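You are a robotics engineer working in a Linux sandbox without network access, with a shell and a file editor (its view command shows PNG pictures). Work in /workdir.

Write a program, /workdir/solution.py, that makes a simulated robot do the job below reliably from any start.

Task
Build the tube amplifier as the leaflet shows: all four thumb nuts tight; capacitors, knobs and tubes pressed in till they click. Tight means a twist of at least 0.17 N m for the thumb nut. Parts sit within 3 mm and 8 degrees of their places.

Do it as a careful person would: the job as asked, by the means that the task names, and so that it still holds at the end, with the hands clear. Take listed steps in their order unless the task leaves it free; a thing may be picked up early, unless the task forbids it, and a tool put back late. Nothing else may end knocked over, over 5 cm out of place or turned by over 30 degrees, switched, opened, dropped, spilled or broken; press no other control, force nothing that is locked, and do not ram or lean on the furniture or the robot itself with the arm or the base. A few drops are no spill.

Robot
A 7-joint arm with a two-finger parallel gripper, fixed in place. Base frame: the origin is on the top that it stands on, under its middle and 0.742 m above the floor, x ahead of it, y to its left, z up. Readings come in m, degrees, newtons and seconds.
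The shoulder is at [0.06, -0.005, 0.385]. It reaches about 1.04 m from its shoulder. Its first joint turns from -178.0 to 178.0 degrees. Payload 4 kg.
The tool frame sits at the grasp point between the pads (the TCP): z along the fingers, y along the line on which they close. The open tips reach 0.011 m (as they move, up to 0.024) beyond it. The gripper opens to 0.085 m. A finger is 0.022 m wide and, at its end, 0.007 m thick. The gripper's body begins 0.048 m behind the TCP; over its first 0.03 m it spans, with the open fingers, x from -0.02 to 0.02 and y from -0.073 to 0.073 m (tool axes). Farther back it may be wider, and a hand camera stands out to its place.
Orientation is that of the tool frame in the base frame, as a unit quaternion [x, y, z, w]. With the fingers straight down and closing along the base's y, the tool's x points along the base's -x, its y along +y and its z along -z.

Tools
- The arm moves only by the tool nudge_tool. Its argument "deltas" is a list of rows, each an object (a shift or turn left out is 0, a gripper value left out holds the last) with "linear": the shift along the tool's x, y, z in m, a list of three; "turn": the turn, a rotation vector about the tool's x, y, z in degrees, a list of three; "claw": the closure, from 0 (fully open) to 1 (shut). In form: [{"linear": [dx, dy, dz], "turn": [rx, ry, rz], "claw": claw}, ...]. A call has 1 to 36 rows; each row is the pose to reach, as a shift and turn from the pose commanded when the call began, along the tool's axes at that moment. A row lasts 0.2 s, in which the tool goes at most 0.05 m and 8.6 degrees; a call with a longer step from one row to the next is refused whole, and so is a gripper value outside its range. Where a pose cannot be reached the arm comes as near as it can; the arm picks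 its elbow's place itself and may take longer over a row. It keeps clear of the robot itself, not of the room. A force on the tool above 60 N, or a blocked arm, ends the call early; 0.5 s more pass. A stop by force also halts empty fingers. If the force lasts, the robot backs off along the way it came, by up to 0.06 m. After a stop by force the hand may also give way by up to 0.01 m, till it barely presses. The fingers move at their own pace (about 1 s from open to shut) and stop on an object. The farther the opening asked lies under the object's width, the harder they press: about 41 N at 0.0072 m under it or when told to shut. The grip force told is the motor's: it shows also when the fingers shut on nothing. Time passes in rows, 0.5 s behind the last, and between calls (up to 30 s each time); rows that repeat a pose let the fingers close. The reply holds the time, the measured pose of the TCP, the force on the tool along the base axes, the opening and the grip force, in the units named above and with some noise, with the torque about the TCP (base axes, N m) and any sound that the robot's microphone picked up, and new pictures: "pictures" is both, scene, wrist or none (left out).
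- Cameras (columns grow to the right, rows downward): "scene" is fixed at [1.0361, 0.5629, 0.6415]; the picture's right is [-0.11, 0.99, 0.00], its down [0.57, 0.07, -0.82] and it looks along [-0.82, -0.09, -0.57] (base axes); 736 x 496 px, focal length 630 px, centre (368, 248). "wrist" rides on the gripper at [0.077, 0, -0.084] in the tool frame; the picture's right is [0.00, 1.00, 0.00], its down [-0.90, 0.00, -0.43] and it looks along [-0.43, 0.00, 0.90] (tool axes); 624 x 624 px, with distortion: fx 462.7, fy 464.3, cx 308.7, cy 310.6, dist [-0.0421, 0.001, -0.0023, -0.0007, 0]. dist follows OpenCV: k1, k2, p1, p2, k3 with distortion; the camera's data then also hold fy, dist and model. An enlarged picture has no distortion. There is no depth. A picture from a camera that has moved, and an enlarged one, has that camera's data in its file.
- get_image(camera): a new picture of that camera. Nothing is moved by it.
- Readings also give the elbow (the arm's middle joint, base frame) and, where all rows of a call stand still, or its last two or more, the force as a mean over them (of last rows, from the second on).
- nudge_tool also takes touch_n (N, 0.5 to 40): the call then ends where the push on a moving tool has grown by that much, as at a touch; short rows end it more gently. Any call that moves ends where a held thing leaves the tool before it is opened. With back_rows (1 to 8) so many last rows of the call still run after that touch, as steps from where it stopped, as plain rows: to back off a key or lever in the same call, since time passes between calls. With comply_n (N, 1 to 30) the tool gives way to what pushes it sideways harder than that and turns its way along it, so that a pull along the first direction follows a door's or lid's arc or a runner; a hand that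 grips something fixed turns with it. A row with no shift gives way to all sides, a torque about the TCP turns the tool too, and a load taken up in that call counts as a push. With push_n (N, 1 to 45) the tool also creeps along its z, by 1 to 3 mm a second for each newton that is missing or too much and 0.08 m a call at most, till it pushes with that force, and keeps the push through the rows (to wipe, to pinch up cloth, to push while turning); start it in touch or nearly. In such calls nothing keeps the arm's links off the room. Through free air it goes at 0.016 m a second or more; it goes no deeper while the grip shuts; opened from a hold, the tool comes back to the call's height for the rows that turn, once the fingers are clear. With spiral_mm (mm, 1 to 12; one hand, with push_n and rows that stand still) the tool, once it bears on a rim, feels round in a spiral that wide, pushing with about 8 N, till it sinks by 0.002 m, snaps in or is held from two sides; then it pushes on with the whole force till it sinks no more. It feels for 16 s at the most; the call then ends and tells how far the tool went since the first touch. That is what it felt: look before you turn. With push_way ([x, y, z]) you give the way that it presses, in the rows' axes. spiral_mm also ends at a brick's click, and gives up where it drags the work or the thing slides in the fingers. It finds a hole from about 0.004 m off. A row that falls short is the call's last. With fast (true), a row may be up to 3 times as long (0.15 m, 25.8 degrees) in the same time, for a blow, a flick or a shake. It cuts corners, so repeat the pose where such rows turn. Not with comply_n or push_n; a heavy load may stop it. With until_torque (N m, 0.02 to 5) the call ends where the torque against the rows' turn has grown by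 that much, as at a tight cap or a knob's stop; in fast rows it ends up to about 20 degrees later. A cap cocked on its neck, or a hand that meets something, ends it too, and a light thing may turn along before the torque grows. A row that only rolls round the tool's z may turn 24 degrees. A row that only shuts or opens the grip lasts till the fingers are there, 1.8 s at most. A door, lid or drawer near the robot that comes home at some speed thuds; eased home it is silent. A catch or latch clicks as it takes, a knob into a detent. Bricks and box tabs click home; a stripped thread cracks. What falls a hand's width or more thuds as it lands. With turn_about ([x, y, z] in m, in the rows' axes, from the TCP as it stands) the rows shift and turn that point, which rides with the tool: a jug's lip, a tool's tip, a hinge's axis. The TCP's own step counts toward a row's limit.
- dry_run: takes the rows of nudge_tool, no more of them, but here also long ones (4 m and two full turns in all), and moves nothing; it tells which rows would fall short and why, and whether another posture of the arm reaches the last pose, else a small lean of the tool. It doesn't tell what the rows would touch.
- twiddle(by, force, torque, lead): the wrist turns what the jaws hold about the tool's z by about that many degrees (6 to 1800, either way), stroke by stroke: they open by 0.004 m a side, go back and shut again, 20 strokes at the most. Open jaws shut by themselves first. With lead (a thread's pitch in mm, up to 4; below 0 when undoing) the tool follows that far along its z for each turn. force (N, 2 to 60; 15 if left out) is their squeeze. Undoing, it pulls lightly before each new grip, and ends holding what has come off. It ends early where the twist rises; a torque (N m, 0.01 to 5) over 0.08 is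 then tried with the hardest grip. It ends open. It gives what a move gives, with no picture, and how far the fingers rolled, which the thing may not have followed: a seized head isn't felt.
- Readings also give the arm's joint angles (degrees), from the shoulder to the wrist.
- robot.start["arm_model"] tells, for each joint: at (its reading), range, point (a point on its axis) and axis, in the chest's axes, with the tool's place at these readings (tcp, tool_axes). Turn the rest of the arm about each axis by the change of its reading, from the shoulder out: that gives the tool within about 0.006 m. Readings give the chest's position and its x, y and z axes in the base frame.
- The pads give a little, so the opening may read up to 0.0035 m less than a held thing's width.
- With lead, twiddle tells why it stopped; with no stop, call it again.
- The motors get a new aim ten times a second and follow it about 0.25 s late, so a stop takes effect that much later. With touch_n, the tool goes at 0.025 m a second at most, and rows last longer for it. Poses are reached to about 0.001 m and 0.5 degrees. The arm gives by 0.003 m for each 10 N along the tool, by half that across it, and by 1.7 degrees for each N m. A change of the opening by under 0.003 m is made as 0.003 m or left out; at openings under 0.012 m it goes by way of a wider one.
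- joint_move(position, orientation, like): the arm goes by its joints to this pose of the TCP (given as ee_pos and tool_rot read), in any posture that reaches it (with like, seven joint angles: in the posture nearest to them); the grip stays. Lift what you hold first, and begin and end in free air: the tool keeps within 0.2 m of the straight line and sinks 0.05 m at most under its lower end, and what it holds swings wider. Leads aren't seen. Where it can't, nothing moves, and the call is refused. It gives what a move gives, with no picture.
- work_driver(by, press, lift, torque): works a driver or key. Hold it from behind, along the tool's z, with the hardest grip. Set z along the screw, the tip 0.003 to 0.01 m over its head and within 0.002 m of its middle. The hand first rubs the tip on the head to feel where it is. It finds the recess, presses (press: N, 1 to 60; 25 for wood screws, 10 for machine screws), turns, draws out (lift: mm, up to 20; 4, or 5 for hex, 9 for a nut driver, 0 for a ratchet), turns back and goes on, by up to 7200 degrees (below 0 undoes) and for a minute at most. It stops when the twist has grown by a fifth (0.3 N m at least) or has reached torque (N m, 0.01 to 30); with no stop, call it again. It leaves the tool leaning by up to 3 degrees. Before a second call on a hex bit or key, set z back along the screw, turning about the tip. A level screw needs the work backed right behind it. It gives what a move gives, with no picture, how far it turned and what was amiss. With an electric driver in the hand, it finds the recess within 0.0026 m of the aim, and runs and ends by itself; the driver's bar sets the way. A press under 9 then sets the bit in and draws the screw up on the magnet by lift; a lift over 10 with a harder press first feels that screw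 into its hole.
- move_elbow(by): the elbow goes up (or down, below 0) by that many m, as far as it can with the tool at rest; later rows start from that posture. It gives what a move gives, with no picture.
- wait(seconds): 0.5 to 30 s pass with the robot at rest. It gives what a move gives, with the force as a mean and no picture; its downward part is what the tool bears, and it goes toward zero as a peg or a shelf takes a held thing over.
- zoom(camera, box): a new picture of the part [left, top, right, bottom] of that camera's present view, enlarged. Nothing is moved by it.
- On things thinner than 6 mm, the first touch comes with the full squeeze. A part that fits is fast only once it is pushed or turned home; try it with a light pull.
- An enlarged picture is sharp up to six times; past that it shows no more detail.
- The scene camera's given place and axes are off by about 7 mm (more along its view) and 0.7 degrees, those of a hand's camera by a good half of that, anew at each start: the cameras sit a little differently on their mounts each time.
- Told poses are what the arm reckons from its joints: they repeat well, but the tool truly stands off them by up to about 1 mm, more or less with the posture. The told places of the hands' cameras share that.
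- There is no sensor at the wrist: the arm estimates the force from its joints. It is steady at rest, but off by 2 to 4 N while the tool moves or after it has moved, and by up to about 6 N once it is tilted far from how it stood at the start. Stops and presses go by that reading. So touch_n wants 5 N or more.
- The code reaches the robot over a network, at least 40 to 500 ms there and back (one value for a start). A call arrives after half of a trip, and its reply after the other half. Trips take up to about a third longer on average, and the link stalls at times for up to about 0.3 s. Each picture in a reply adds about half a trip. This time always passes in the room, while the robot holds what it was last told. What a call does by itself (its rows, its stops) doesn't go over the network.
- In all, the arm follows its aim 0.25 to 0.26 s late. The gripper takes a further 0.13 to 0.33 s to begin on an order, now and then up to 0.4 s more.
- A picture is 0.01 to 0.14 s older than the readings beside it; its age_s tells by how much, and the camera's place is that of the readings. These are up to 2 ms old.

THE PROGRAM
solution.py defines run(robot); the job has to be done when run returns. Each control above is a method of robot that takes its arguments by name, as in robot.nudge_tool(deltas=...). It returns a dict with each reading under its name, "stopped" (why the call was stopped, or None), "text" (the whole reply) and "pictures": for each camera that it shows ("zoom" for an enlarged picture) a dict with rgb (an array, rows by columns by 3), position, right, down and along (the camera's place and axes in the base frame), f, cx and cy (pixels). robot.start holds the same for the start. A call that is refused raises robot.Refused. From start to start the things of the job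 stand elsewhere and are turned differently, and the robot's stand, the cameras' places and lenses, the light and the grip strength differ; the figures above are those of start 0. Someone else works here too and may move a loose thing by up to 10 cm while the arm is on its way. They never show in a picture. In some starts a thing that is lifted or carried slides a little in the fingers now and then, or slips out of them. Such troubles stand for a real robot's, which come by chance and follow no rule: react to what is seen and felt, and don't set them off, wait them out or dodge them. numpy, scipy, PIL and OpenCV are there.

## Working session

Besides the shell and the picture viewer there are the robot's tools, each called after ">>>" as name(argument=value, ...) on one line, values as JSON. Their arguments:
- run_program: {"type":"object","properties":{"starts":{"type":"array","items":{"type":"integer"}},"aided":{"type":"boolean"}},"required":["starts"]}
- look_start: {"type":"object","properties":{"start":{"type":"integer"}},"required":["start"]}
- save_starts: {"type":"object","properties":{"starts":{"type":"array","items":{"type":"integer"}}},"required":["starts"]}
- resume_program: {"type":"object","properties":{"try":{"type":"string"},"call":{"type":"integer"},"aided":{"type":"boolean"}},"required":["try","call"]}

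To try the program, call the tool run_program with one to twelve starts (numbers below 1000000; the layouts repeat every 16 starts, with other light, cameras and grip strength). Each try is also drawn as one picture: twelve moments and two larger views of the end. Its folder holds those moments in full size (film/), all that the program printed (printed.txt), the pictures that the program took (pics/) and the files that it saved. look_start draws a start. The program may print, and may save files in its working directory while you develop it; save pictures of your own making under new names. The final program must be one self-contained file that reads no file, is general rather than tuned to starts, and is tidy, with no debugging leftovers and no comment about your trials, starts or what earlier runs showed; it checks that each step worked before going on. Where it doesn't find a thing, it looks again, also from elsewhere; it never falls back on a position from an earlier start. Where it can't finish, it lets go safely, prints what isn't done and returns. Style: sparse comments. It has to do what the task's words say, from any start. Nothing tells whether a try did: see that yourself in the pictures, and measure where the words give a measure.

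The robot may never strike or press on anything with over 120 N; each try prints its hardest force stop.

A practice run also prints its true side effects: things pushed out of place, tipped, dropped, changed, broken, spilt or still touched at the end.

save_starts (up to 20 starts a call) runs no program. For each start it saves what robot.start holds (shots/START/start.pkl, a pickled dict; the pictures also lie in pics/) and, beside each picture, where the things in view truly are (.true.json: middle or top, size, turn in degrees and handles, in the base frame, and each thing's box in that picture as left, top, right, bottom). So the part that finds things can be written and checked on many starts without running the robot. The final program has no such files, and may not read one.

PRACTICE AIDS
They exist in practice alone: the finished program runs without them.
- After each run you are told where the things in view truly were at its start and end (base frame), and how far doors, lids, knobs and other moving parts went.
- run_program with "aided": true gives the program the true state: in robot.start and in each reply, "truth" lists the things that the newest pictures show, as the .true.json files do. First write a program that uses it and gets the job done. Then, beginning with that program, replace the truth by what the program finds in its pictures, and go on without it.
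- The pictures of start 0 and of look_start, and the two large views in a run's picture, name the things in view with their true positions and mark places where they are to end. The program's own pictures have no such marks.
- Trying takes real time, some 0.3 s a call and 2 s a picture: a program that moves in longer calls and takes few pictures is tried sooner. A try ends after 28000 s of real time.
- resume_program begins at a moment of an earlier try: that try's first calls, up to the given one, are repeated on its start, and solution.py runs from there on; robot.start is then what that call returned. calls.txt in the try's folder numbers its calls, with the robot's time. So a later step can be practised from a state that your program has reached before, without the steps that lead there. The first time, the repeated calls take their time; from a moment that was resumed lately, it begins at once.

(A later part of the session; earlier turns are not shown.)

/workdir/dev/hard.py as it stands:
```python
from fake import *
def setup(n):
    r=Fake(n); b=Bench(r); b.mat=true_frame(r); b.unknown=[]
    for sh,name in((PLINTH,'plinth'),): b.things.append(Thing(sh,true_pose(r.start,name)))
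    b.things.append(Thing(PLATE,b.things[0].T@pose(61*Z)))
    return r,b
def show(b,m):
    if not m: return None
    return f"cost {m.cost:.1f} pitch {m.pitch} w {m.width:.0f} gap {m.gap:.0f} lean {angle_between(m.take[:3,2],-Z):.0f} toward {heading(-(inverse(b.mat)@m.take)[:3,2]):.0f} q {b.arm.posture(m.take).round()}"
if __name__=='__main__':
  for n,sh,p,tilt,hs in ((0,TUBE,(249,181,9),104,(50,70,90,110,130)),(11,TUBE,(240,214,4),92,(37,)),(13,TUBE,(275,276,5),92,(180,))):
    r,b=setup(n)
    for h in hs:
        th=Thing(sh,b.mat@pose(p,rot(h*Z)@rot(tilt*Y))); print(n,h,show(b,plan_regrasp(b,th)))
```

```bash
cd /workdir; ls runs/047_start120013 runs/047_start120013/film; ls runs/047_start120013/pics | wc -l; cat runs/047_start120013/printed.txt; tail -150 runs/047_start120013/calls.txt | cut -c1-160 | head -5; wc -l runs/047_start120013/calls.txt; ls src dev; wc -l src/*
```

```text
runs/047_start120013:
calls.txt
film
film.png
pics
printed.txt
solution.py

runs/047_start120013/film:
00_0s.png
01_49s.png
02_120s.png
03_202s.png
04_322s.png
05_446s.png
06_696s.png
07_990s.png
08_1276s.png
09_1761s.png
10_2062s.png
11_2446s.png
462
thumb nut: the thumb nut is not where it was
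knob: the knob does not sit in the fingers as it should
tube: the hand does not get at the tube
tube: the hand does not get at the tube
tube: the hand does not get at the tube
tube: the hand does not get at the tube
tube: the hand does not get at the tube
tube: the hand does not get at the tube
tube: the hand does not get at the tube
tube: the hand does not get at the tube
Not done: tube
654 1990.4 s zoom
655 1991.0 s zoom
656 1993.1 s nudge_tool
657 1994.4 s nudge_tool
658 1995.8 s nudge_tool
803 runs/047_start120013/calls.txt
dev:
a.png
aft.py
b.png
b.sh
ba.py
bl.py
c1.py
c2.py
calls.py
col.pkl
col.py
col2.py
col3.py
col4.py
cols.pkl
e.py
e1.py
e10.py
e11.py
e12.py
e2.py
e3.py
e4.py
e5.py
e6.py
e7.py
e8.py
e9.py
ed.py
env.py
fake.py
final.py
fits.pkl
g1.py
g2.py
g3.py
hard.py
ik.py
inj.py
kin.py
kin0.py
lean.py
lib0.py
logger.py
m0.png
m1.png
m1.py
m2.png
m3.png
mat.py
mem.py
mont.py
moves.py
noway15.pkl
noway22.pkl
noway23.pkl
noway26.pkl
noway34.pkl
noway4.pkl
noway6.pkl
noway7.pkl
o1.py
o1.txt
o2.txt
p2.py
partcols.pkl
perch.py
plantest.py
prof.py
push.py
r.py
res.sh
slab.py
sum.py
surv.py
sv.py
t.py
t2.py
t3.py
tab.py
tail.py
tk.pkl
tri.py
util.py
v1.py
why.py

src:
00_head.py
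05_shapes.py
10_arm.py
17_things.py
20_vision.py
25_finding.py
27_parts.py
30_bench.py
33_spot.py
40_planning.py
45_survey.py
50_handling.py
55_fitting.py
    84 src/00_head.py
   148 src/05_shapes.py
   202 src/10_arm.py
    67 src/17_things.py
   147 src/20_vision.py
   103 src/25_finding.py
    84 src/27_parts.py
   190 src/30_bench.py
   131 src/33_spot.py
   242 src/40_planning.py
   144 src/45_survey.py
   239 src/50_handling.py
   225 src/55_fitting.py
  2006 total
```

View /workdir/runs/047_start120013/film.png

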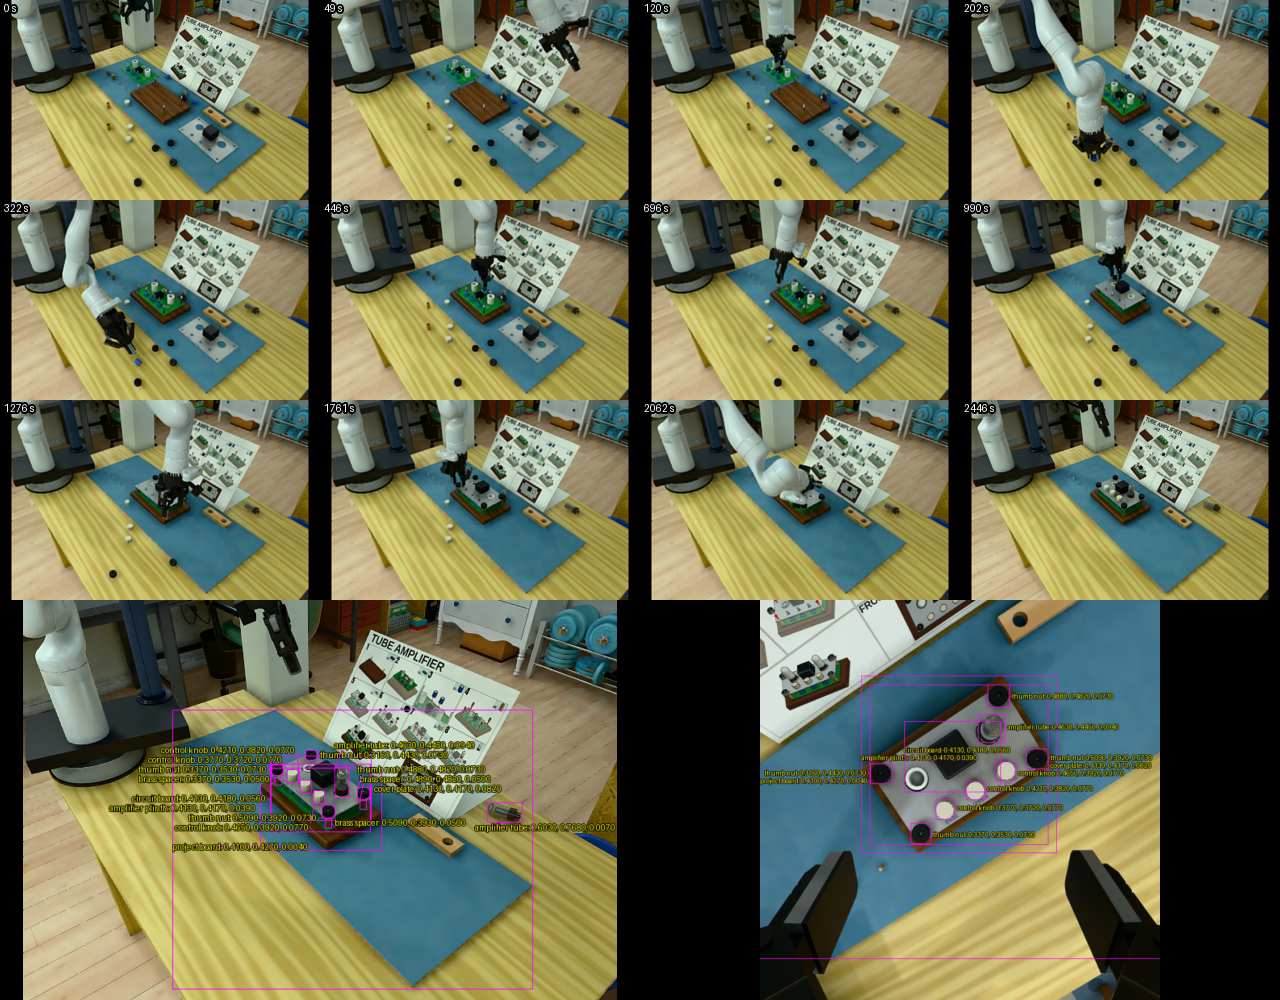

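View /workdir/runs/047_start130015/film.png

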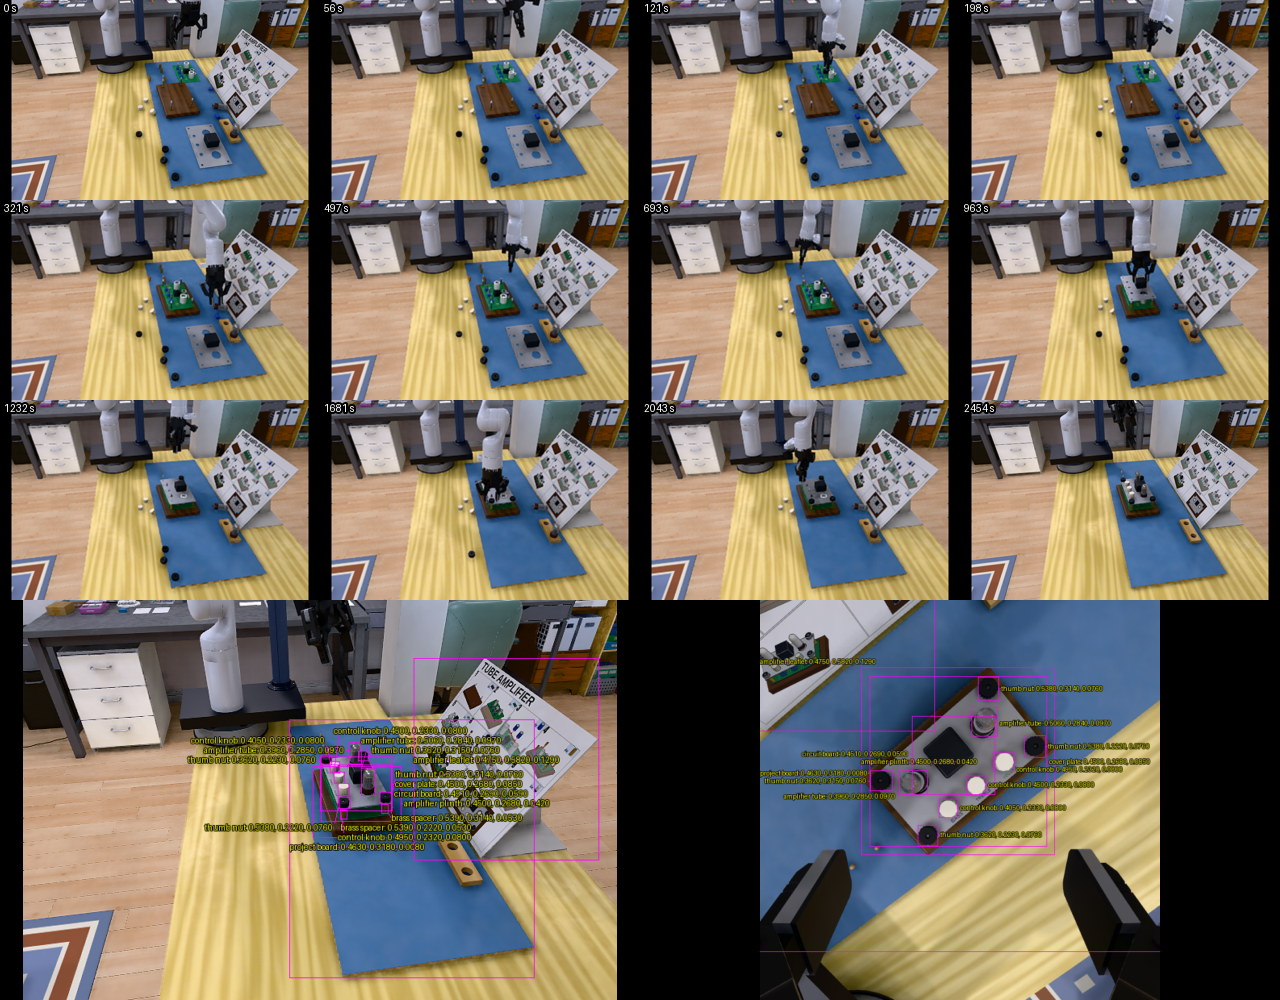

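```bash
cd /workdir; cat src/40_planning.py
```

```text
# ---------------------------------------------------------------- planning

Move = collections.namedtuple("Move", "cost pitch width gap grip take leave")
BACK = pose(-45 * Z)
LIFT = 16 * Z
PITCHES = (0, 10, 20, 30, 35, 45, 55, 60, 75, 90, 105, 120, 135, 150)


def grips(shape, pitch):
    """Ways to hold a thing across its handle with the hand pitched against it: costs and poses in the tool frame."""
    middle, half, tip = shape.handle.T[:3, 3], shape.handle.half[2] - 1, tip_reach(2 * shape.handle.half[0])
    line = middle + np.linspace(-half, half, 40)[:, None] * Z
    found = []
    for along, bite, side in itertools.product(np.linspace(-1, 1, 3) * (half - 6) if half > 8 else [0],
                                               (1, 2, 3, 4, 5, 7, 9, 12), (-8, -4, 0, 4, 8) if pitch else [0]):
        grip = pose([side, 0, tip - bite], rot(pitch * Y) @ DOWN @ rot(90 * Z)) @ pose(-middle - along * Z)
        x, _, z = apply(grip, line).T
        touching = (np.abs(x) < 10.5) & (z < tip - 0.5)
        length = touching.mean() * 2 * half
        if length > min(half, 8) and not (shape is TUBE and touching[0]):
            inset = np.mean(tip - z[touching])
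            cost = (3 * max(1 - length / min(2 * half, 18), 0) + 5 / inset + max(inset - 11, 0) / 4
                    + (x[touching].mean() / 7) ** 2 + (shape is TUBE) * (along / 20 + 2 * touching[:4].any()))
            found.append((cost, grip))
    return tuple(map(np.array, zip(*found)))


def grip_families(shape, steepest):
    """Groups of like grips, as (pitch, width, costs, poses in the tool frame)."""
    handle = shape.handle
    for pitch in sorted({way * pitch for way in (-1, 1) for pitch in PITCHES if pitch <= steepest}, key=abs):
        costs, held = grips(shape, pitch)
        for turn in {BOARD: (0, 180), PLATE: (0, 90, 180, 270)}.get(shape, [0]):
            yield pitch, 2 * handle.half[0], costs, held @ handle.T @ turned(turn * Z) @ inverse(handle.T)
    for way in (-90, 90) * (steepest == 180):
        bites = np.array([0.8, 0.5, 0.3] + [0.05, -0.25] * (shape is not TUBE))
        depths = tip_reach(2 * shape.half) - bites[:, None] * shape.radius
        yield 90, 2 * shape.half, 6.5 + 3 * (1 - bites) ** 2, pose(depths * Z, rot(way * X))


def reach_cost(arm, tools):
    """How awkward it is to work at these tool poses."""
    lean = angle_between(tools[..., :3, 2], -Z)
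    stops = (tools, shifted(tools, 3 * LIFT), tools @ BACK, arm.raised(tools @ BACK, 150, 60))
    return (np.max([strain(arm.posture(T)) for T in stops], axis=0)
            + (lean / 50) ** 2 + 100 * (lean > 80) + 2 * np.abs(tools[..., 2, 1]))


def room_cost(tools, gaps, solids, rise, back=BACK):
    """How cramped it is to come, grip and go at these tool poses; 100 where the hand does not fit."""
    hand = np.concatenate([hand_spheres(gap) for gap in gaps])
    fingers, rest = hand[hand[:, 3] < 5], hand[hand[:, 3] >= 5]
    cost, behind = np.zeros(len(tools)), tools @ back
    for part, stop in ((fingers[fingers[:, 2] > fingers[:, 2].max() - 3], tools), (rest, tools), (fingers, tools),
                       (fingers, 0.7 * tools + 0.3 * behind), (fingers, behind), (rest, behind),
                       (rest, shifted(tools, rise)), (rest, shifted(behind, LIFT))):
        least, enough = (3, 14) if part is rest else (1, 2.5)
        left = cost < 100
        room = clearance(stop[left], part, solids, enough)
        cost[left] = np.maximum(cost[left], np.where(room < least, 100, 1.5 * (enough - room) / (enough - least)))
    return cost


def plan_move(bench, thing, places, steepest=180, pitch_cost=0.0, skew=0):
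    """The best way to take a thing and leave it at one of the places, or None.

    With skew, the closing fingers turn the thing by that angle.
    """
    arm, shape, solids = bench.arm, thing.shape, bench.obstacles(thing)
    starts, spins = [thing.T], np.eye(4)[None]
    if isinstance(shape, Round):
        axis = thing.T[:3, 2]
        pivots = [Z, -Z] if abs(axis[2]) < 0.5 else rot(np.arange(0, 360, 45)[:, None] * Z) @ X
        axes = list(rot(skew * np.array(pivots)) @ axis) if skew else [axis]
        axes += [-axis for axis in axes if shape is SPACER and axis[2] < 0.8]
        starts = [pose(thing.T[:3, 3], rot(heading(axis) * Z) @ rot(angle_between(axis, Z) * Y)) for axis in axes]
        spins = turned(np.arange(0, 360, 10)[:, None] * Z)
    ends = [np.concatenate([T @ spins for T in poses]) for poses in (starts, places)]
    best = Move(50, *[None] * 6)
    for pitch, width, costs, held in grip_families(shape, steepest):
        gaps = np.minimum([width + 10 + skew, width + 8], OPEN)
        total = costs + pitch_cost * abs(pitch) + thing.failed.count((width, pitch)) * 2
        rough = [reach_cost(arm, end @ inverse(held[costs.argmin()])) for end in ends]
        chosen = []
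        for end, gap, reach, rise, later in zip(ends, gaps, rough, (LIFT, 3 * LIFT), (rough[1].min(), 0)):
            tools = end @ inverse(held)[:, None]
            left = total[:, None] + reach + later < best.cost
            extra = np.full(left.shape, 100.0)
            if left.any():
                extra[left] = room_cost(tools[left], (gap, width), solids, rise)
                extra[extra < 100] += reach_cost(arm, tools[extra < 100])
            total = total + extra.min(1)
            chosen.append(tools[np.arange(len(held)), extra.argmin(1)])
        k = total.argmin()
        if total[k] < best.cost:
            best = Move(total[k], pitch, width, gaps[0], held[k], chosen[0][k], chosen[1][k])
    return best if best.width else None


def free_spots(bench, count, without=()):
    """Points on the mat or the table, in easy reach, with room round them and well in from the table's edge."""
    local = (grid(440, 220, 20) - 80 * Y).reshape(-1, 3)
    points = apply(bench.mat, local)
    around = bench.ground(points[:, None] + grid(40, 40, 20).reshape(-1, 3))
    points[:, 2] = around.max(1)
    fixed = bench.obstacles(*without)
    room = np.min([solid.distance(points + 6 * Z) for solid in fixed if solid.half[0] < 400], axis=0)
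    out = (points - bench.arm.shoulder)[:, :2]
    unfit = (np.ptp(around, axis=1) > 1) | (room < 30) | (norm(out) > 690)
    cost = (np.abs(norm(out) - 600) / 4 + 3 * np.maximum(heading(out) - 70, 0) - np.minimum(room, 90)
            + np.maximum(-240 - local[:, 1], 0) / 2 + 1000 * unfit)
    found = []
    for _ in range(count):
        found.append(points[cost.argmin()])
        cost += 100 * (norm(points - found[-1]) < 90)
    return found


def plan_regrasp(bench, thing):
    """A move that leaves a part where it is easier to take: upright, about to tip upright, or else on its side."""
    arm, shape, spots = bench.arm, thing.shape, free_spots(bench, 5, [thing])

    def resting(tilt, sides, count):
        turns = [(spot, rot((heading(arm.shoulder - spot) + side) * Z) @ rot(tilt * Y))
                 for spot in spots[:count] for side in sides]
        return np.array([pose(spot + shape.depth(R[:, 2]) * Z, R) for spot, R in turns])

    lying = resting(92 if shape is TUBE else 90, range(-100, 101, 25), 5)
    costs, held = grips(shape, 55)
    tools = lying @ turned(np.array([[[90]], [[-90]]]) * Z) @ inverse(held[costs.argmin()])
    tools = np.where(tools[0, :, 2:3, 2:3] < 0, tools[0], tools[1])
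    later = reach_cost(arm, tools) + room_cost(shifted(tools, LIFT), [OPEN], bench.obstacles(thing), LIFT)
    choices = [(resting(0, [0], 3), 90)] * (shape is not TUBE)
    choices += [(resting(30, (120, 180, 240), 2), 90)] * (shape in (NUT, KNOB)) + [(lying[np.argsort(later)[:8]], 180)]
    for skew in (0, 20, 35, 50) if abs(thing.T[2, 2]) < 0.5 else (0, 10):
        for places, steepest in choices:
            if move := plan_move(bench, thing, places, steepest - skew, skew=skew):
                return move
    return None


def leanings(angles):
    """Turns of the hand, each by the side that it leans to, its lean and its roll."""
    side, lean, roll = np.array(angles).T[..., None]
    return rot(side * Z) @ rot(lean * Y) @ DOWN @ rot(roll * Z)


def tips_at(points, turns, gap, finger=0):
    """Tool poses that have the lowest edge or corner of both finger tips, or of one, at the points."""
    low = np.clip(-3 * turns[..., 2, :], -1, 1) * [11, 3.75 if finger else gap / 2 + 7.5, 0]
    return (pose(points, turns) @ pose(-low - [0, finger * (gap / 2 + 3.75), tip_reach(gap)])).reshape(-1, 4, 4)


def pockets(bench, thing, solids):
    """Places round a part where the hand could grip it: their points, closing lines and the skew that they allow."""
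    arm, shape, centre, axis = bench.arm, thing.shape, thing.T[:3, 3], thing.T[:3, 2]
    points = np.r_[centre[:2], bench.ground(centre) + 4] + grid(120, 120, 15).reshape(-1, 3)
    points = points[clearance(pose(points), as_spheres(rim(0, 0, shape.radius, 0)[0]), solids) > 0]
    turns = leanings(list(itertools.product(range(0, 360, 12), (4, 20, 35, 47, 57, 66, 73, 79), (-20, 0, 20, 180))))
    found = []
    for skew in (0, 35)[:1 + (abs(axis[2]) < 0.5)]:
        gap = 2 * shape.radius + 10 + skew
        tools = arm.within_reach(tips_at(points[:, None] - 2 * Z, turns, gap))
        tools = np.random.default_rng(0).permutation(tools)[:30000]
        tools = tools[room_cost(tools, [gap], solids, LIFT) < 100]
        tools = tools[reach_cost(arm, tools) < 100]
        found.append((tools[:, :3, 3] + tip_reach(gap) * tools[:, :3, 2], tools[:, :3, 1], np.full(len(tools), skew)))
    return [np.concatenate(column) for column in zip(*found)]


def remoteness(T, points, lines, skews):
    """How far a part at T has to be shifted and turned to get into the nearest few of these pockets."""
    turn = np.maximum(np.abs(90 - angle_between(lines, T[:3, 2])) - skews, 0)
    return np.sort(np.r_[np.hypot(norm((points - T[:3, 3])[:, :2]), 0.8 * turn), np.full(60, 200)])[:60].mean()


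def pushed(T, along, shift):
    """About where a part gets to if the point that far along its axis is pushed by the shift."""
    axis = T[:3, 2] * [1, 1, 0]
    spin = np.cross(axis, shift) * along / (400 + along ** 2)
    return nudged(T, np.r_[shift - np.cross(spin, along * axis), np.degrees(spin)])


def slants(arm, point, turns, gap, finger, solids):
    """A varied choice of the easier turns of the hand with which a finger tip gets to the point."""
    tools = arm.within_reach(tips_at(point, turns, gap, finger))[:12000]
    cost = room_cost(tools, [gap], solids, 3 * LIFT, np.eye(4)) + 0.3 * (np.arange(len(tools)) % 10)
    fitting = np.flatnonzero(cost < 100)[:3000]
    cost = cost[fitting] + reach_cost(arm, tools[fitting])
    return tools[fitting[np.argsort(cost)[:150]], :3, :3]


def strokes(arm, thing, pushes, gap, finger, solids):
    """For each push the best way to make it with a finger tip: its cost and the tool's first pose."""
    shape, centre, axis = thing.shape, thing.T[:3, 3], thing.T[:3, 2]
    below, above, hand = shape.depth(axis), shape.depth(-axis), hand_spheres(gap)
    tip = hand[(hand[:, 2] > tip_reach(gap) - 16) & (finger * hand[:, 1] >= 0)]
    drawn = leanings(np.random.default_rng(len(thing.failed)).uniform(0, [360, 80, 360], (120000, 3)))
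    turns = {along: slants(arm, centre + along * axis * [1, 1, 0] + above * Z, drawn, gap, finger, solids)
             for along in {along for along, _ in pushes}}
    for along, shift in pushes:
        way = unit(shift)
        rolls = abs(axis[2]) < 0.4 and abs(axis @ way) < 0.3
        points = [centre + along * axis * [1, 1, 0] - back * way + height * Z
                  for back in range(3, int(shape.depth(np.array([1, 0, abs(axis @ way)]))) + 15, 4)
                  for height in (2.5 - below, 0, above - 5, above - 2)]
        tools = arm.within_reach(tips_at(np.array(points)[:, None], turns[along], gap, finger))
        before, after = (clearance(shifted(tools, ahead * way), tip, thing.solids) for ahead in (0, 5))
        square = (before - after) / 5
        fits = (before > -2.5) & (after < 0) & ((before > 2) & (square > 0.6) | rolls & (square > -0.1))
        bite = -clearance(shifted(tools, 10 * way), tip[tip[:, 3] == 0], thing.solids)
        cost = np.where(fits, 10 * (1 - square) + (before < 2) + 3 * np.maximum(4.5 - bite, 0), 100.0)
        for stop in (tools, shifted(tools, shift), shifted(tools, shift / 2)):
            cost[cost < 100] += room_cost(stop[cost < 100], [gap], solids, 3 * LIFT, np.eye(4))
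            cost[cost < 100] += reach_cost(arm, stop[cost < 100])
        yield min(zip(cost, tools), key=lambda one: one[0], default=(100, None))


def plan_shove(bench, thing):
    """A push that gets a part nearer to where it can be gripped: opening, tool pose, point pushed and shift."""
    arm, shape = bench.arm, thing.shape
    solids = [solid for solid in bench.obstacles(thing) if solid.distance(thing.T[:3, 3]) < 400]
    goals, gains, pushes, found = pockets(bench, thing, solids), [], [], []
    for along, side in itertools.product((-22, -10, 0, 10, 22) if shape is TUBE else [0], range(0, 360, 15)):
        path = np.linspace(0, 40 * rot((heading(thing.T[:3, 2]) + side) * Z) @ X, 9)
        poses = np.array([[pushed(thing.T, lever, 0.75 * shift) for lever in (along, along / 8)] for shift in path])
        room = clearance(shifted(poses[:, 0], 3 * Z), as_spheres(shape.skin), solids)
        free = np.cumprod(room > min(room[0], 1) - 0.5).sum()
        far = [np.mean([remoteness(T, *goals) for T in outcomes]) for outcomes in poses[:free]]
        if far[0] - min(far) > 1.5:
            gains.append(far[0] - min(far))
            pushes.append((along, path[max(np.argmin(far), 3)]))
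    for gap, finger in ((0, 0), (OPEN, 1), (OPEN, -1)):
        for gain, (along, shift), (cost, tool) in zip(gains, pushes, strokes(arm, thing, pushes, gap, finger, solids)):
            if cost < 100:
                found.append((cost - gain + 3 * thing.failed.count((gap, along)), gap, tool, along, shift))
    print('   strokes', len(goals[0]), round(remoteness(thing.T, *goals)), len(pushes), [(round(c), round(g), a, round(norm(s)), round(heading(s) - heading(bench.mat[:3, 0]))) for c, g, t, a, s in sorted(found, key=lambda one: one[0])[:3]])  #D
    if not found:
        raise Trouble(f"the hand does not get at the {shape.name}")
    return min(found, key=lambda one: one[0])[1:]
```

```bash
cd /workdir; sed -n 690,803p runs/047_start120013/calls.txt | awk '{printf "%s:%s:%s  ", $1,$2,substr($4,1,5)} END {print ""}'; ls runs/047_start120013/pics | tail -70 | tr '\n' ' '; echo; cat dev/push.py; cat dev/e11.py; cat dev/b.sh
```

```text
690:2062.8:zoom  691:2064.9:nudge  692:2066.2:nudge  693:2067.4:nudge  694:2068.7:nudge  695:2071.6:nudge  696:2074.6:nudge  697:2076.1:nudge  698:2078.0:nudge  699:2082.5:nudge  700:2084.2:nudge  701:2085.5:nudge  702:2089.4:nudge  703:2091.5:nudge  704:2093.8:nudge  705:2096.2:nudge  706:2099.6:nudge  707:2102.4:nudge  708:2102.8:zoom  709:2105.8:nudge  710:2106.2:zoom  711:2110.3:nudge  712:2110.7:zoom  713:2113.2:nudge  714:2113.5:zoom  715:2138.4:nudge  716:2141.0:nudge  717:2142.5:nudge  718:2144.6:nudge  719:2146.1:nudge  720:2151.0:nudge  721:2153.1:nudge  722:2156.0:nudge  723:2156.4:zoom  724:2159.2:nudge  725:2159.6:zoom  726:2163.6:nudge  727:2164.0:zoom  728:2167.1:nudge  729:2167.5:zoom  730:2189.7:nudge  731:2190.1:zoom  732:2193.5:nudge  733:2193.9:zoom  734:2198.2:nudge  735:2198.6:zoom  736:2200.3:nudge  737:2200.7:zoom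  738:2217.2:nudge  739:2219.9:nudge  740:2220.3:zoom  741:2224.5:nudge  742:2224.8:zoom  743:2228.3:nudge  744:2228.8:zoom  745:2230.7:nudge  746:2231.0:zoom  747:2248.1:nudge  748:2251.0:nudge  749:2251.4:zoom  750:2255.6:nudge  751:2256.0:zoom  752:2259.5:nudge  753:2259.9:zoom  754:2261.7:nudge  755:2262.1:zoom  756:2279.1:nudge  757:2282.1:nudge  758:2282.6:zoom  759:2287.3:nudge  760:2287.7:zoom  761:2291.8:nudge  762:2292.2:zoom  763:2294.2:nudge  764:2294.5:zoom  765:2311.2:nudge  766:2314.2:nudge  767:2314.7:zoom  768:2319.2:nudge  769:2319.6:zoom  770:2323.5:nudge  771:2323.9:zoom  772:2326.5:nudge  773:2326.9:zoom  774:2342.8:nudge  775:2346.5:nudge  776:2346.9:zoom  777:2351.4:nudge  778:2351.9:zoom  779:2355.8:nudge  780:2356.2:zoom  781:2358.2:nudge  782:2358.6:zoom  783:2375.1:nudge  784:2378.1:nudge  785:2378.5:zoom  786:2383.1:nudge  787:2383.6:zoom  788:2387.5:nudge  789:2387.9:zoom  790:2390.5:nudge  791:2391.0:zoom  792:2408.1:nudge  793:2410.9:nudge  794:2411.3:zoom  795:2416.2:nudge  796:2416.7:zoom  797:2421.4:nudge  798:2421.7:zoom  799:2424.4:nudge  800:2424.8:zoom  801:2441.6:nudge  802:2445.6:nudge  803:2446.0:zoom  
787_zoom.json 787_zoom.png 789_zoom.json 789_zoom.png 792_zoom.json 792_zoom.png 794_zoom.json 794_zoom.png 796_zoom.json 796_zoom.png 798_zoom.json 798_zoom.png 801_zoom.json 801_zoom.png 803_zoom.json 803_zoom.png 805_zoom.json 805_zoom.png 807_zoom.json 807_zoom.png 810_zoom.json 810_zoom.png 812_zoom.json 812_zoom.png 814_zoom.json 814_zoom.png 816_zoom.json 816_zoom.png 819_zoom.json 819_zoom.png 821_zoom.json 821_zoom.png 823_zoom.json 823_zoom.png 825_zoom.json 825_zoom.png 829_zoom.json 829_zoom.png 831_zoom.json 831_zoom.png 833_zoom.json 833_zoom.png 835_zoom.json 835_zoom.png 838_zoom.json 838_zoom.png 840_zoom.json 840_zoom.png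 842_zoom.json 842_zoom.png 844_zoom.json 844_zoom.png 847_zoom.json 847_zoom.png 849_zoom.json 849_zoom.png 851_zoom.json 851_zoom.png 853_zoom.json 853_zoom.png 856_zoom.json 856_zoom.png 858_zoom.json 858_zoom.png 860_zoom.json 860_zoom.png 862_zoom.json 862_zoom.png 866_zoom.json 866_zoom.png 
# offline rollout of pushes: push.py RUN LABEL x y z tilt heading ...
from hard import *
import env,time
env.print=print
b=bench_of(sys.argv[1],sys.argv[2]); th=b.loose(TUBE)[0]
for a in np.array(sys.argv[3:],float).reshape(-1,5):
  th.T=b.mat@pose(a[:3],rot(a[4]*Z)@rot(a[3]*Y)); th.failed=[]
  for k in range(7):
    t0=time.time(); m=plan_regrasp(b,th); print(where(b,th.T),show(b,m) or '',end='\n' if m else '')
    if m: break
    th.failed.append(None)
    try: gap,tool,along,shift=plan_shove(b,th); th.T=pushed(th.T,along,.6*shift)
    except Trouble: pass
    print(f"{time.time()-t0:.0f}s",end=" "); sys.stdout.flush()
def build(bench,jobs):
    tubes=sorted(bench.loose(TUBE),key=lambda t:norm(t.T[:3,3]-bench.arm.shoulder))
    print('TUBES',[where(bench,t.T) for t in tubes]); tubes[0].fitted=True
    bench.arm.read(bench.robot.wait(seconds=0.5)); save(bench,'1')
    for k in range(3):
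        try:
            fetch(bench,STEPS[-1],bench.things[0].T@pose([-55,16,92])); print('GOT IT'); return
        except Trouble as t:
            print('TROUBLE',t); free_hand(bench)
#!/bin/bash
# dev build: b.sh [experiment.py]
cd /workdir; cat src/*.py dev/logger.py $1 dev/tail.py > solution.py; python3 -m py_compile solution.py && python3 -m pyflakes solution.py 2>/dev/null | grep -v "redefinition\|imported but" ; n=$(ls -d runs/* | tail -1 | cut -c6-8); mkdir -p bak; cp solution.py bak/sol_after_$n.py
```

```bash
cd /workdir; cat src/50_handling.py
```

```text
# ---------------------------------------------------------------- handling

FOUND = 0.58
AROUND = [(x, y, 0, 0, 0, 0) for x, y in ((3, 0), (-3, 0), (0, 3), (0, -3))]


def top_evidence(view, palette, shape, T):
    """Above 0 where the end that the view shows says that T has the part the right way round."""
    facing = unit(view.eye - T[:3, 3]) @ T[:3, 2]
    middle, around = (view.project(apply(T, rim(0, 0, radius, np.sign(facing) * shape.half)[0])) for radius in (2, 6))
    if abs(facing) < 0.25 or not view.shows(around).all():
        return 0.0
    middle, around = sample(view.rgb, middle), sample(view.rgb, around)
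    if shape is CAPACITOR:
        return facing * (1 - 2 * palette.likeness(shape, middle).mean())
    return facing * np.clip(1 + (tones(middle)[2].mean() - tones(around)[2].mean()) / 0.15, -2, 1)


def spot_slab(bench, thing, views, half):
    """Finds the board or the plate in the views, flat on the mat or else at any tilt; tells whether it did."""
    point = np.r_[thing.T[:2, 3], bench.mat[2, 3]]
    T, share = match_slab(bench, views, thing.shape, point, half, [thing])
    for rise, hints in ((45, [thing.T]), (15, []), (70, [])):
        if share < 0.85:
            fit = match_slab(bench, views, thing.shape, point + rise * Z, half, [thing], True, hints)
            T, share = fit if fit[1] > share + 0.05 else (T, share)
    print('inspect', thing.shape.name, round(share, 2), where(bench, T))  #D
    if share > 0.65:
        thing.T = T
    return share > 0.65


def inspect(bench, thing):
    """Takes a close look at a loose thing; tells whether it is still there."""
    shape, point, axis = thing.shape, thing.T[:3, 3], thing.T[:3, 2]
    if shape not in COUNTS:
        return spot_slab(bench, thing, close_views(bench, point, None, flanks(bench, point), [thing]), 260)
    sides = flanks(bench, point) if abs(axis[2]) > 0.7 else [Z + 0.6 * axis, Z - 0.6 * axis]
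    views = close_views(bench, point, 30 + shape.half, sides, [thing])
    score, T = match_near(bench, views, shape, apply(thing.T, shape.core * Z), 10 + shape.half / 2, [thing])
    print('inspect', shape.name, round(score, 2), T is not None and where(bench, T), end=' ')  #D
    if score < 0.65 * SURE[shape]:
        return False
    if shape in (CAPACITOR, KNOB):
        up = sum(top_evidence(view, bench.palette, shape, T) for view in views)
    else:
        up = 1 if shape is TUBE else T[2, 2]
    print('up', round(up, 2), off(bench, shape, T))  #D
    thing.T = T if up > 0 else T @ turned(180 * X)
    return True


def close_in(arm, goal, point, way, distances):
    """Nears goal along a way, in stages that take out the lag at a point of the tool; tells whether it touched."""
    lag = np.zeros(3)
    for distance in distances:
        stop = shifted(goal, -distance * way)
        if arm.follow(arm.line(arm.aim, shifted(stop, lag), 5 if distance > 5 else 2, 3), touch_n=9):
            return True
        lag += 0.7 * (apply(stop, point) - apply(arm.pose, point))
    print('  lag', (apply(stop, point) - apply(arm.pose, point)).round(1), end=' ')  #D
    return False


def take(bench, thing, move):
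    arm, shape = bench.arm, thing.shape
    small, others = shape in COUNTS, bench.obstacles(thing)
    thing.failed.append((move.width, move.pitch))
    bench.travel(move.take @ BACK, move.gap, move.take)
    view = bench.picture(thing.T[:3, 3], small and shape.half + 20)
    R.note('take', shape=shape.name, T=thing.T)  #D
    T, share = search_pose([view], shape, thing.T, [2, 2, not small, 3 * small, 3 * small, 3], AROUND, others)
    print('  take', move.pitch, round(move.cost, 1), round(share, 2), (T - thing.T)[:2, 3], end=' ')  #D
    if hidden(apply(thing.T, shape.skin), view.eye, others).mean() > 0.6:
        T = thing.T
    elif share < FOUND:
        raise Trouble(f"the {shape.name} is not where it was")
    tool, thing.T = shifted(move.take, (T - thing.T)[:3, 3]), T
    if close_in(arm, tool, tip_reach(move.gap) * Z, tool[:3, 2], (26, 16, 4, 0)):
        raise Trouble(f"the fingers do not get round the {shape.name}")
    arm.follow([arm.aim], 0)
    print('gap', round(arm.gap, 1), arm.reply['finger_force'], arm.force)  #D
    if abs(arm.gap + 1 - move.width) > (4.5 if shape is TUBE else 3.5):
        arm.follow([arm.aim], move.gap)
        raise Trouble(f"the fingers have missed the {shape.name}")
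    bench.held, bench.grip = thing, inverse(arm.pose) @ tool @ move.grip
    bench.grip[1, 3] = move.grip[1, 3]
    if small or thing.rest is None or not bench.on_plinth(thing):
        thing.rest = tool @ move.grip
    if arm.follow(arm.line(arm.aim, shifted(arm.aim, LIFT), 4), touch_n=12 if small else 20):
        raise Trouble(f"the {shape.name} does not come up")
    if check_grip(bench) > 5:
        raise Trouble(f"the {shape.name} slides in the fingers")


def check_grip(bench):
    """Sees how the held thing sits in the fingers; returns how far it has slid."""
    arm, shape, old = bench.arm, bench.held.shape, bench.grip
    if arm.gap < 6:
        raise Trouble(f"the {shape.name} has slipped out")
    view = bench.picture((arm.pose @ old)[:3, 3], shape in COUNTS and shape.half + 16)
    R.note('grip', shape=shape.name, grip=old, mount=bench.mount)  #D
    down = -unit(view.tool[2, :3] * [1, 0, 1])
    starts = [np.r_[far * rot(side * Y) @ down, turn * Y]
              for side, turn in ((0, 0), (-40, 0), (40, 0), (0, -12), (0, 12))
              for far in (4, 8, 12, 16, 0, -4) if far or turn]
    spread = [2, 0.5, 1.5, 1, 5, 1]
    T, share = search_pose([view], shape, view.tool @ old, spread, starts, view.blinds, view.tool[:3, :3])
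    new = inverse(view.tool) @ T  #D
    print('  grip', round(share, 2), (new - old)[:3, 3].round(1), rotvec(new[:3, :3] @ old[:3, :3].T).round(1), off(bench, shape, T))  #D
    if share < FOUND:
        raise Trouble(f"the {shape.name} does not sit in the fingers as it should")
    bench.grip = inverse(view.tool) @ T
    return norm((bench.grip - old)[:3, 3])


def aimed(bench, tool, place):
    """The tool's pose, near the given one, that has the held thing at the place."""
    if bench.held.shape in COUNTS:
        now = (tool @ bench.grip)[:3, :3]
        place = pose(place[:3, 3], rot(swing(now[:, 2], place[:3, 2])) @ now)
    return place @ inverse(bench.grip)


def sink(arm, depth, step, force=9):
    return arm.follow(arm.line(arm.aim, shifted(arm.aim, -depth * Z), step), touch_n=force)


def let_go(bench):
    arm, thing = bench.arm, bench.held
    thing.T, bench.held = arm.pose @ bench.grip, None
    arm.follow([arm.aim], arm.gap + 8)


def back_off(arm):
    arm.follow(arm.line(arm.aim, arm.aim @ BACK, 10))


def put_down(bench, move):
    arm, place = bench.arm, move.leave @ move.grip
    bench.travel(shifted(move.leave, 40 * Z), beyond=move.leave)
    with contextlib.suppress(Trouble):
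        check_grip(bench)
    goal = aimed(bench, move.leave, place)
    if not close_in(arm, goal, bench.grip[:3, 3], -Z, (20, 14, 4)):
        sink(arm, 12, 0.6, 6)
    print('  put', (arm.pose - goal)[:3, 3], where(bench, place))  #D
    bench.held.failed.pop()
    let_go(bench)
    back_off(arm)


def free_hand(bench):
    """Gets the hand empty and clear after a mishap; what it still holds goes back to where it came from."""
    arm, thing = bench.arm, bench.held
    if thing and arm.gap > 6:
        back = thing.rest @ inverse(bench.grip)
        if norm((back - arm.pose)[:2, 3]) > 20:
            arm.follow(arm.line(arm.aim, shifted(arm.aim, 50 * Z), 3), touch_n=25)
            with contextlib.suppress(Trouble):
                bench.travel(shifted(back, 45 * Z), beyond=back)
    if thing and arm.gap > 6:
        sink(arm, arm.pose[2, 3] - bench.mat[2, 3] + 10, 2, 7)
        let_go(bench)
    elif thing:
        thing.T, bench.held = arm.pose @ bench.grip, None
        thing.T[2, 3] = bench.ground(thing.T[:3, 3]) + 10
    back_off(arm)


def seek(bench, thing):
    """Looks for a thing that is gone from its place: nearby at first, then all over the bench."""
    shape, point = thing.shape, thing.T[:3, 3]
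    out = unit((point - bench.arm.shoulder) * [1, 1, 0])
    if shape in COUNTS:
        bench.things.remove(thing)
    known, views = len(bench.things), []
    for sides in (flanks(bench, point), [Z + 0.35 * out, Z - 0.45 * out], None):
        views += close_views(bench, point, None, sides, [thing], 360) if sides else overview(bench)
        R.note('seek', count=len(views), point=point, shape=shape.name); save(bench, f'seek{R.n}')  #D
        if shape in COUNTS:
            add_parts(bench, views, shape, atop=True)
        if len(bench.things) > known or shape not in COUNTS and spot_slab(bench, thing, views, 260 if sides else 580):
            break
    for found in bench.things[known:]:
        found.failed = thing.failed


def shove(bench, thing):
    """Pushes or rolls a part along with a finger tip."""
    arm = bench.arm
    thing.failed.append(None)
    gap, tool, along, shift = plan_shove(bench, thing)
    thing.failed[-1] = (gap, along)
    bench.travel(shifted(tool, 3 * LIFT), gap, tool)
    touched = close_in(arm, tool, tip_reach(gap) * Z, -Z, (26, 12, 4, 0))
    stopped = arm.follow(arm.line(arm.aim, shifted(arm.aim, shift), 2), touch_n=14)
    print('PUSH', thing.shape.name, round(gap), touched, stopped, (arm.pose - tool)[:3, 3].round(1), shift.round(1), R.n)  #D
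    arm.follow(arm.line(arm.aim, shifted(arm.aim, 3 * LIFT), 8))
    thing.T = pushed(thing.T, along, 0.6 * (arm.pose - tool)[:3, 3] * [1, 1, 0])


def fetch(bench, step, place):
    """Takes a loose part in a grip that can bring it to the place, if need be by way of other grips or a push."""
    shape = step.shape

    def plan(thing):
        return plan_move(bench, thing, [place], step.steepest, 0.05)

    def bother(thing):
        return 12 * len(thing.failed) + (plan(thing) or [20])[0] - 100 * bench.on_plinth(thing)

    for turn in range(12):
        if not bench.loose(shape):
            add_parts(bench, overview(bench), shape, atop=True)
        loose = bench.loose(shape)
        if not loose:
            raise Trouble(f"no {shape.name} is to be seen")
        thing = min(loose, key=bother) if loose[1:] else loose[0]
        if not inspect(bench, thing):
            thing.failed.append(None)
            seek(bench, thing)
            continue
        direct, detour = plan(thing), None
        if shape in COUNTS and (not direct or direct.cost > 9 + 2 * turn):
            detour = plan_regrasp(bench, thing)
        if direct and (not detour or direct.cost < detour.cost + 5):
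            take(bench, thing, direct)
            return direct
        if detour:
            take(bench, thing, detour)
            put_down(bench, detour)
        elif shape in COUNTS:
            shove(bench, thing)
        else:
            break
    raise Trouble(f"there is no way to grip the {shape.name}")
```

```bash
cd /workdir; ls runs/047_start120013/pics/*.png | tail -48 | head -16 | xargs -n1 basename | tr '\n' ' '; cat dev/mont.py; cat dev/hard.py; cat runs/047_start120013/pics/787_zoom.json | head -c 900
```

```text
733_zoom.png 735_zoom.png 737_zoom.png 739_zoom.png 746_zoom.png 749_zoom.png 750_zoom.png 768_zoom.png 770_zoom.png 772_zoom.png 774_zoom.png 783_zoom.png 785_zoom.png 787_zoom.png 789_zoom.png 792_zoom.png import cv2,sys,numpy as np
# mont.py out cols size files...
out,cols,sz=sys.argv[1],int(sys.argv[2]),int(sys.argv[3])
ims=[]
for f in sys.argv[4:]:
    i=cv2.imread(f); k=sz/max(i.shape[:2]); i=cv2.resize(i,None,fx=k,fy=k,interpolation=cv2.INTER_AREA if k<1 else cv2.INTER_CUBIC)
    cv2.putText(i,f.split('/')[-1][:-4],(3,14),0,.45,(0,0,255),1); ims.append(i)
H=max(i.shape[0] for i in ims); W=max(i.shape[1] for i in ims)
ims=[cv2.copyMakeBorder(i,0,H-i.shape[0],0,W-i.shape[1],0) for i in ims]
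while len(ims)%cols: ims.append(ims[0]*0)
cv2.imwrite(out,np.vstack([np.hstack(ims[k:k+cols]) for k in range(0,len(ims),cols)]))
from fake import *
def setup(n):
    r=Fake(n); b=Bench(r); b.mat=true_frame(r); b.unknown=[]
    for sh,name in((PLINTH,'plinth'),): b.things.append(Thing(sh,true_pose(r.start,name)))
    b.things.append(Thing(PLATE,b.things[0].T@pose(61*Z)))
    return r,b
def show(b,m):
    if not m: return None
    return f"cost {m.cost:.1f} pitch {m.pitch} w {m.width:.0f} gap {m.gap:.0f} lean {angle_between(m.take[:3,2],-Z):.0f} toward {heading(-(inverse(b.mat)@m.take)[:3,2]):.0f} q {b.arm.posture(m.take).round()}"
if __name__=='__main__':
  for n,sh,p,tilt,hs in ((0,TUBE,(249,181,9),104,(50,70,90,110,130)),(11,TUBE,(240,214,4),92,(37,)),(13,TUBE,(275,276,5),92,(180,))):
    r,b=setup(n)
    for h in hs:
        th=Thing(sh,b.mat@pose(p,rot(h*Z)@rot(tilt*Y))); print(n,h,show(b,plan_regrasp(b,th)))
{"position": [0.6957, 0.6176, 0.3309], "right": [0.4282, -0.8024, -0.4157], "down": [-0.8804, -0.4743, 0.0085], "along": [-0.204, 0.3623, -0.9095], "f": 442.1, "cx": 307.8, "cy": 308.2, "age_s": 0.043}
```

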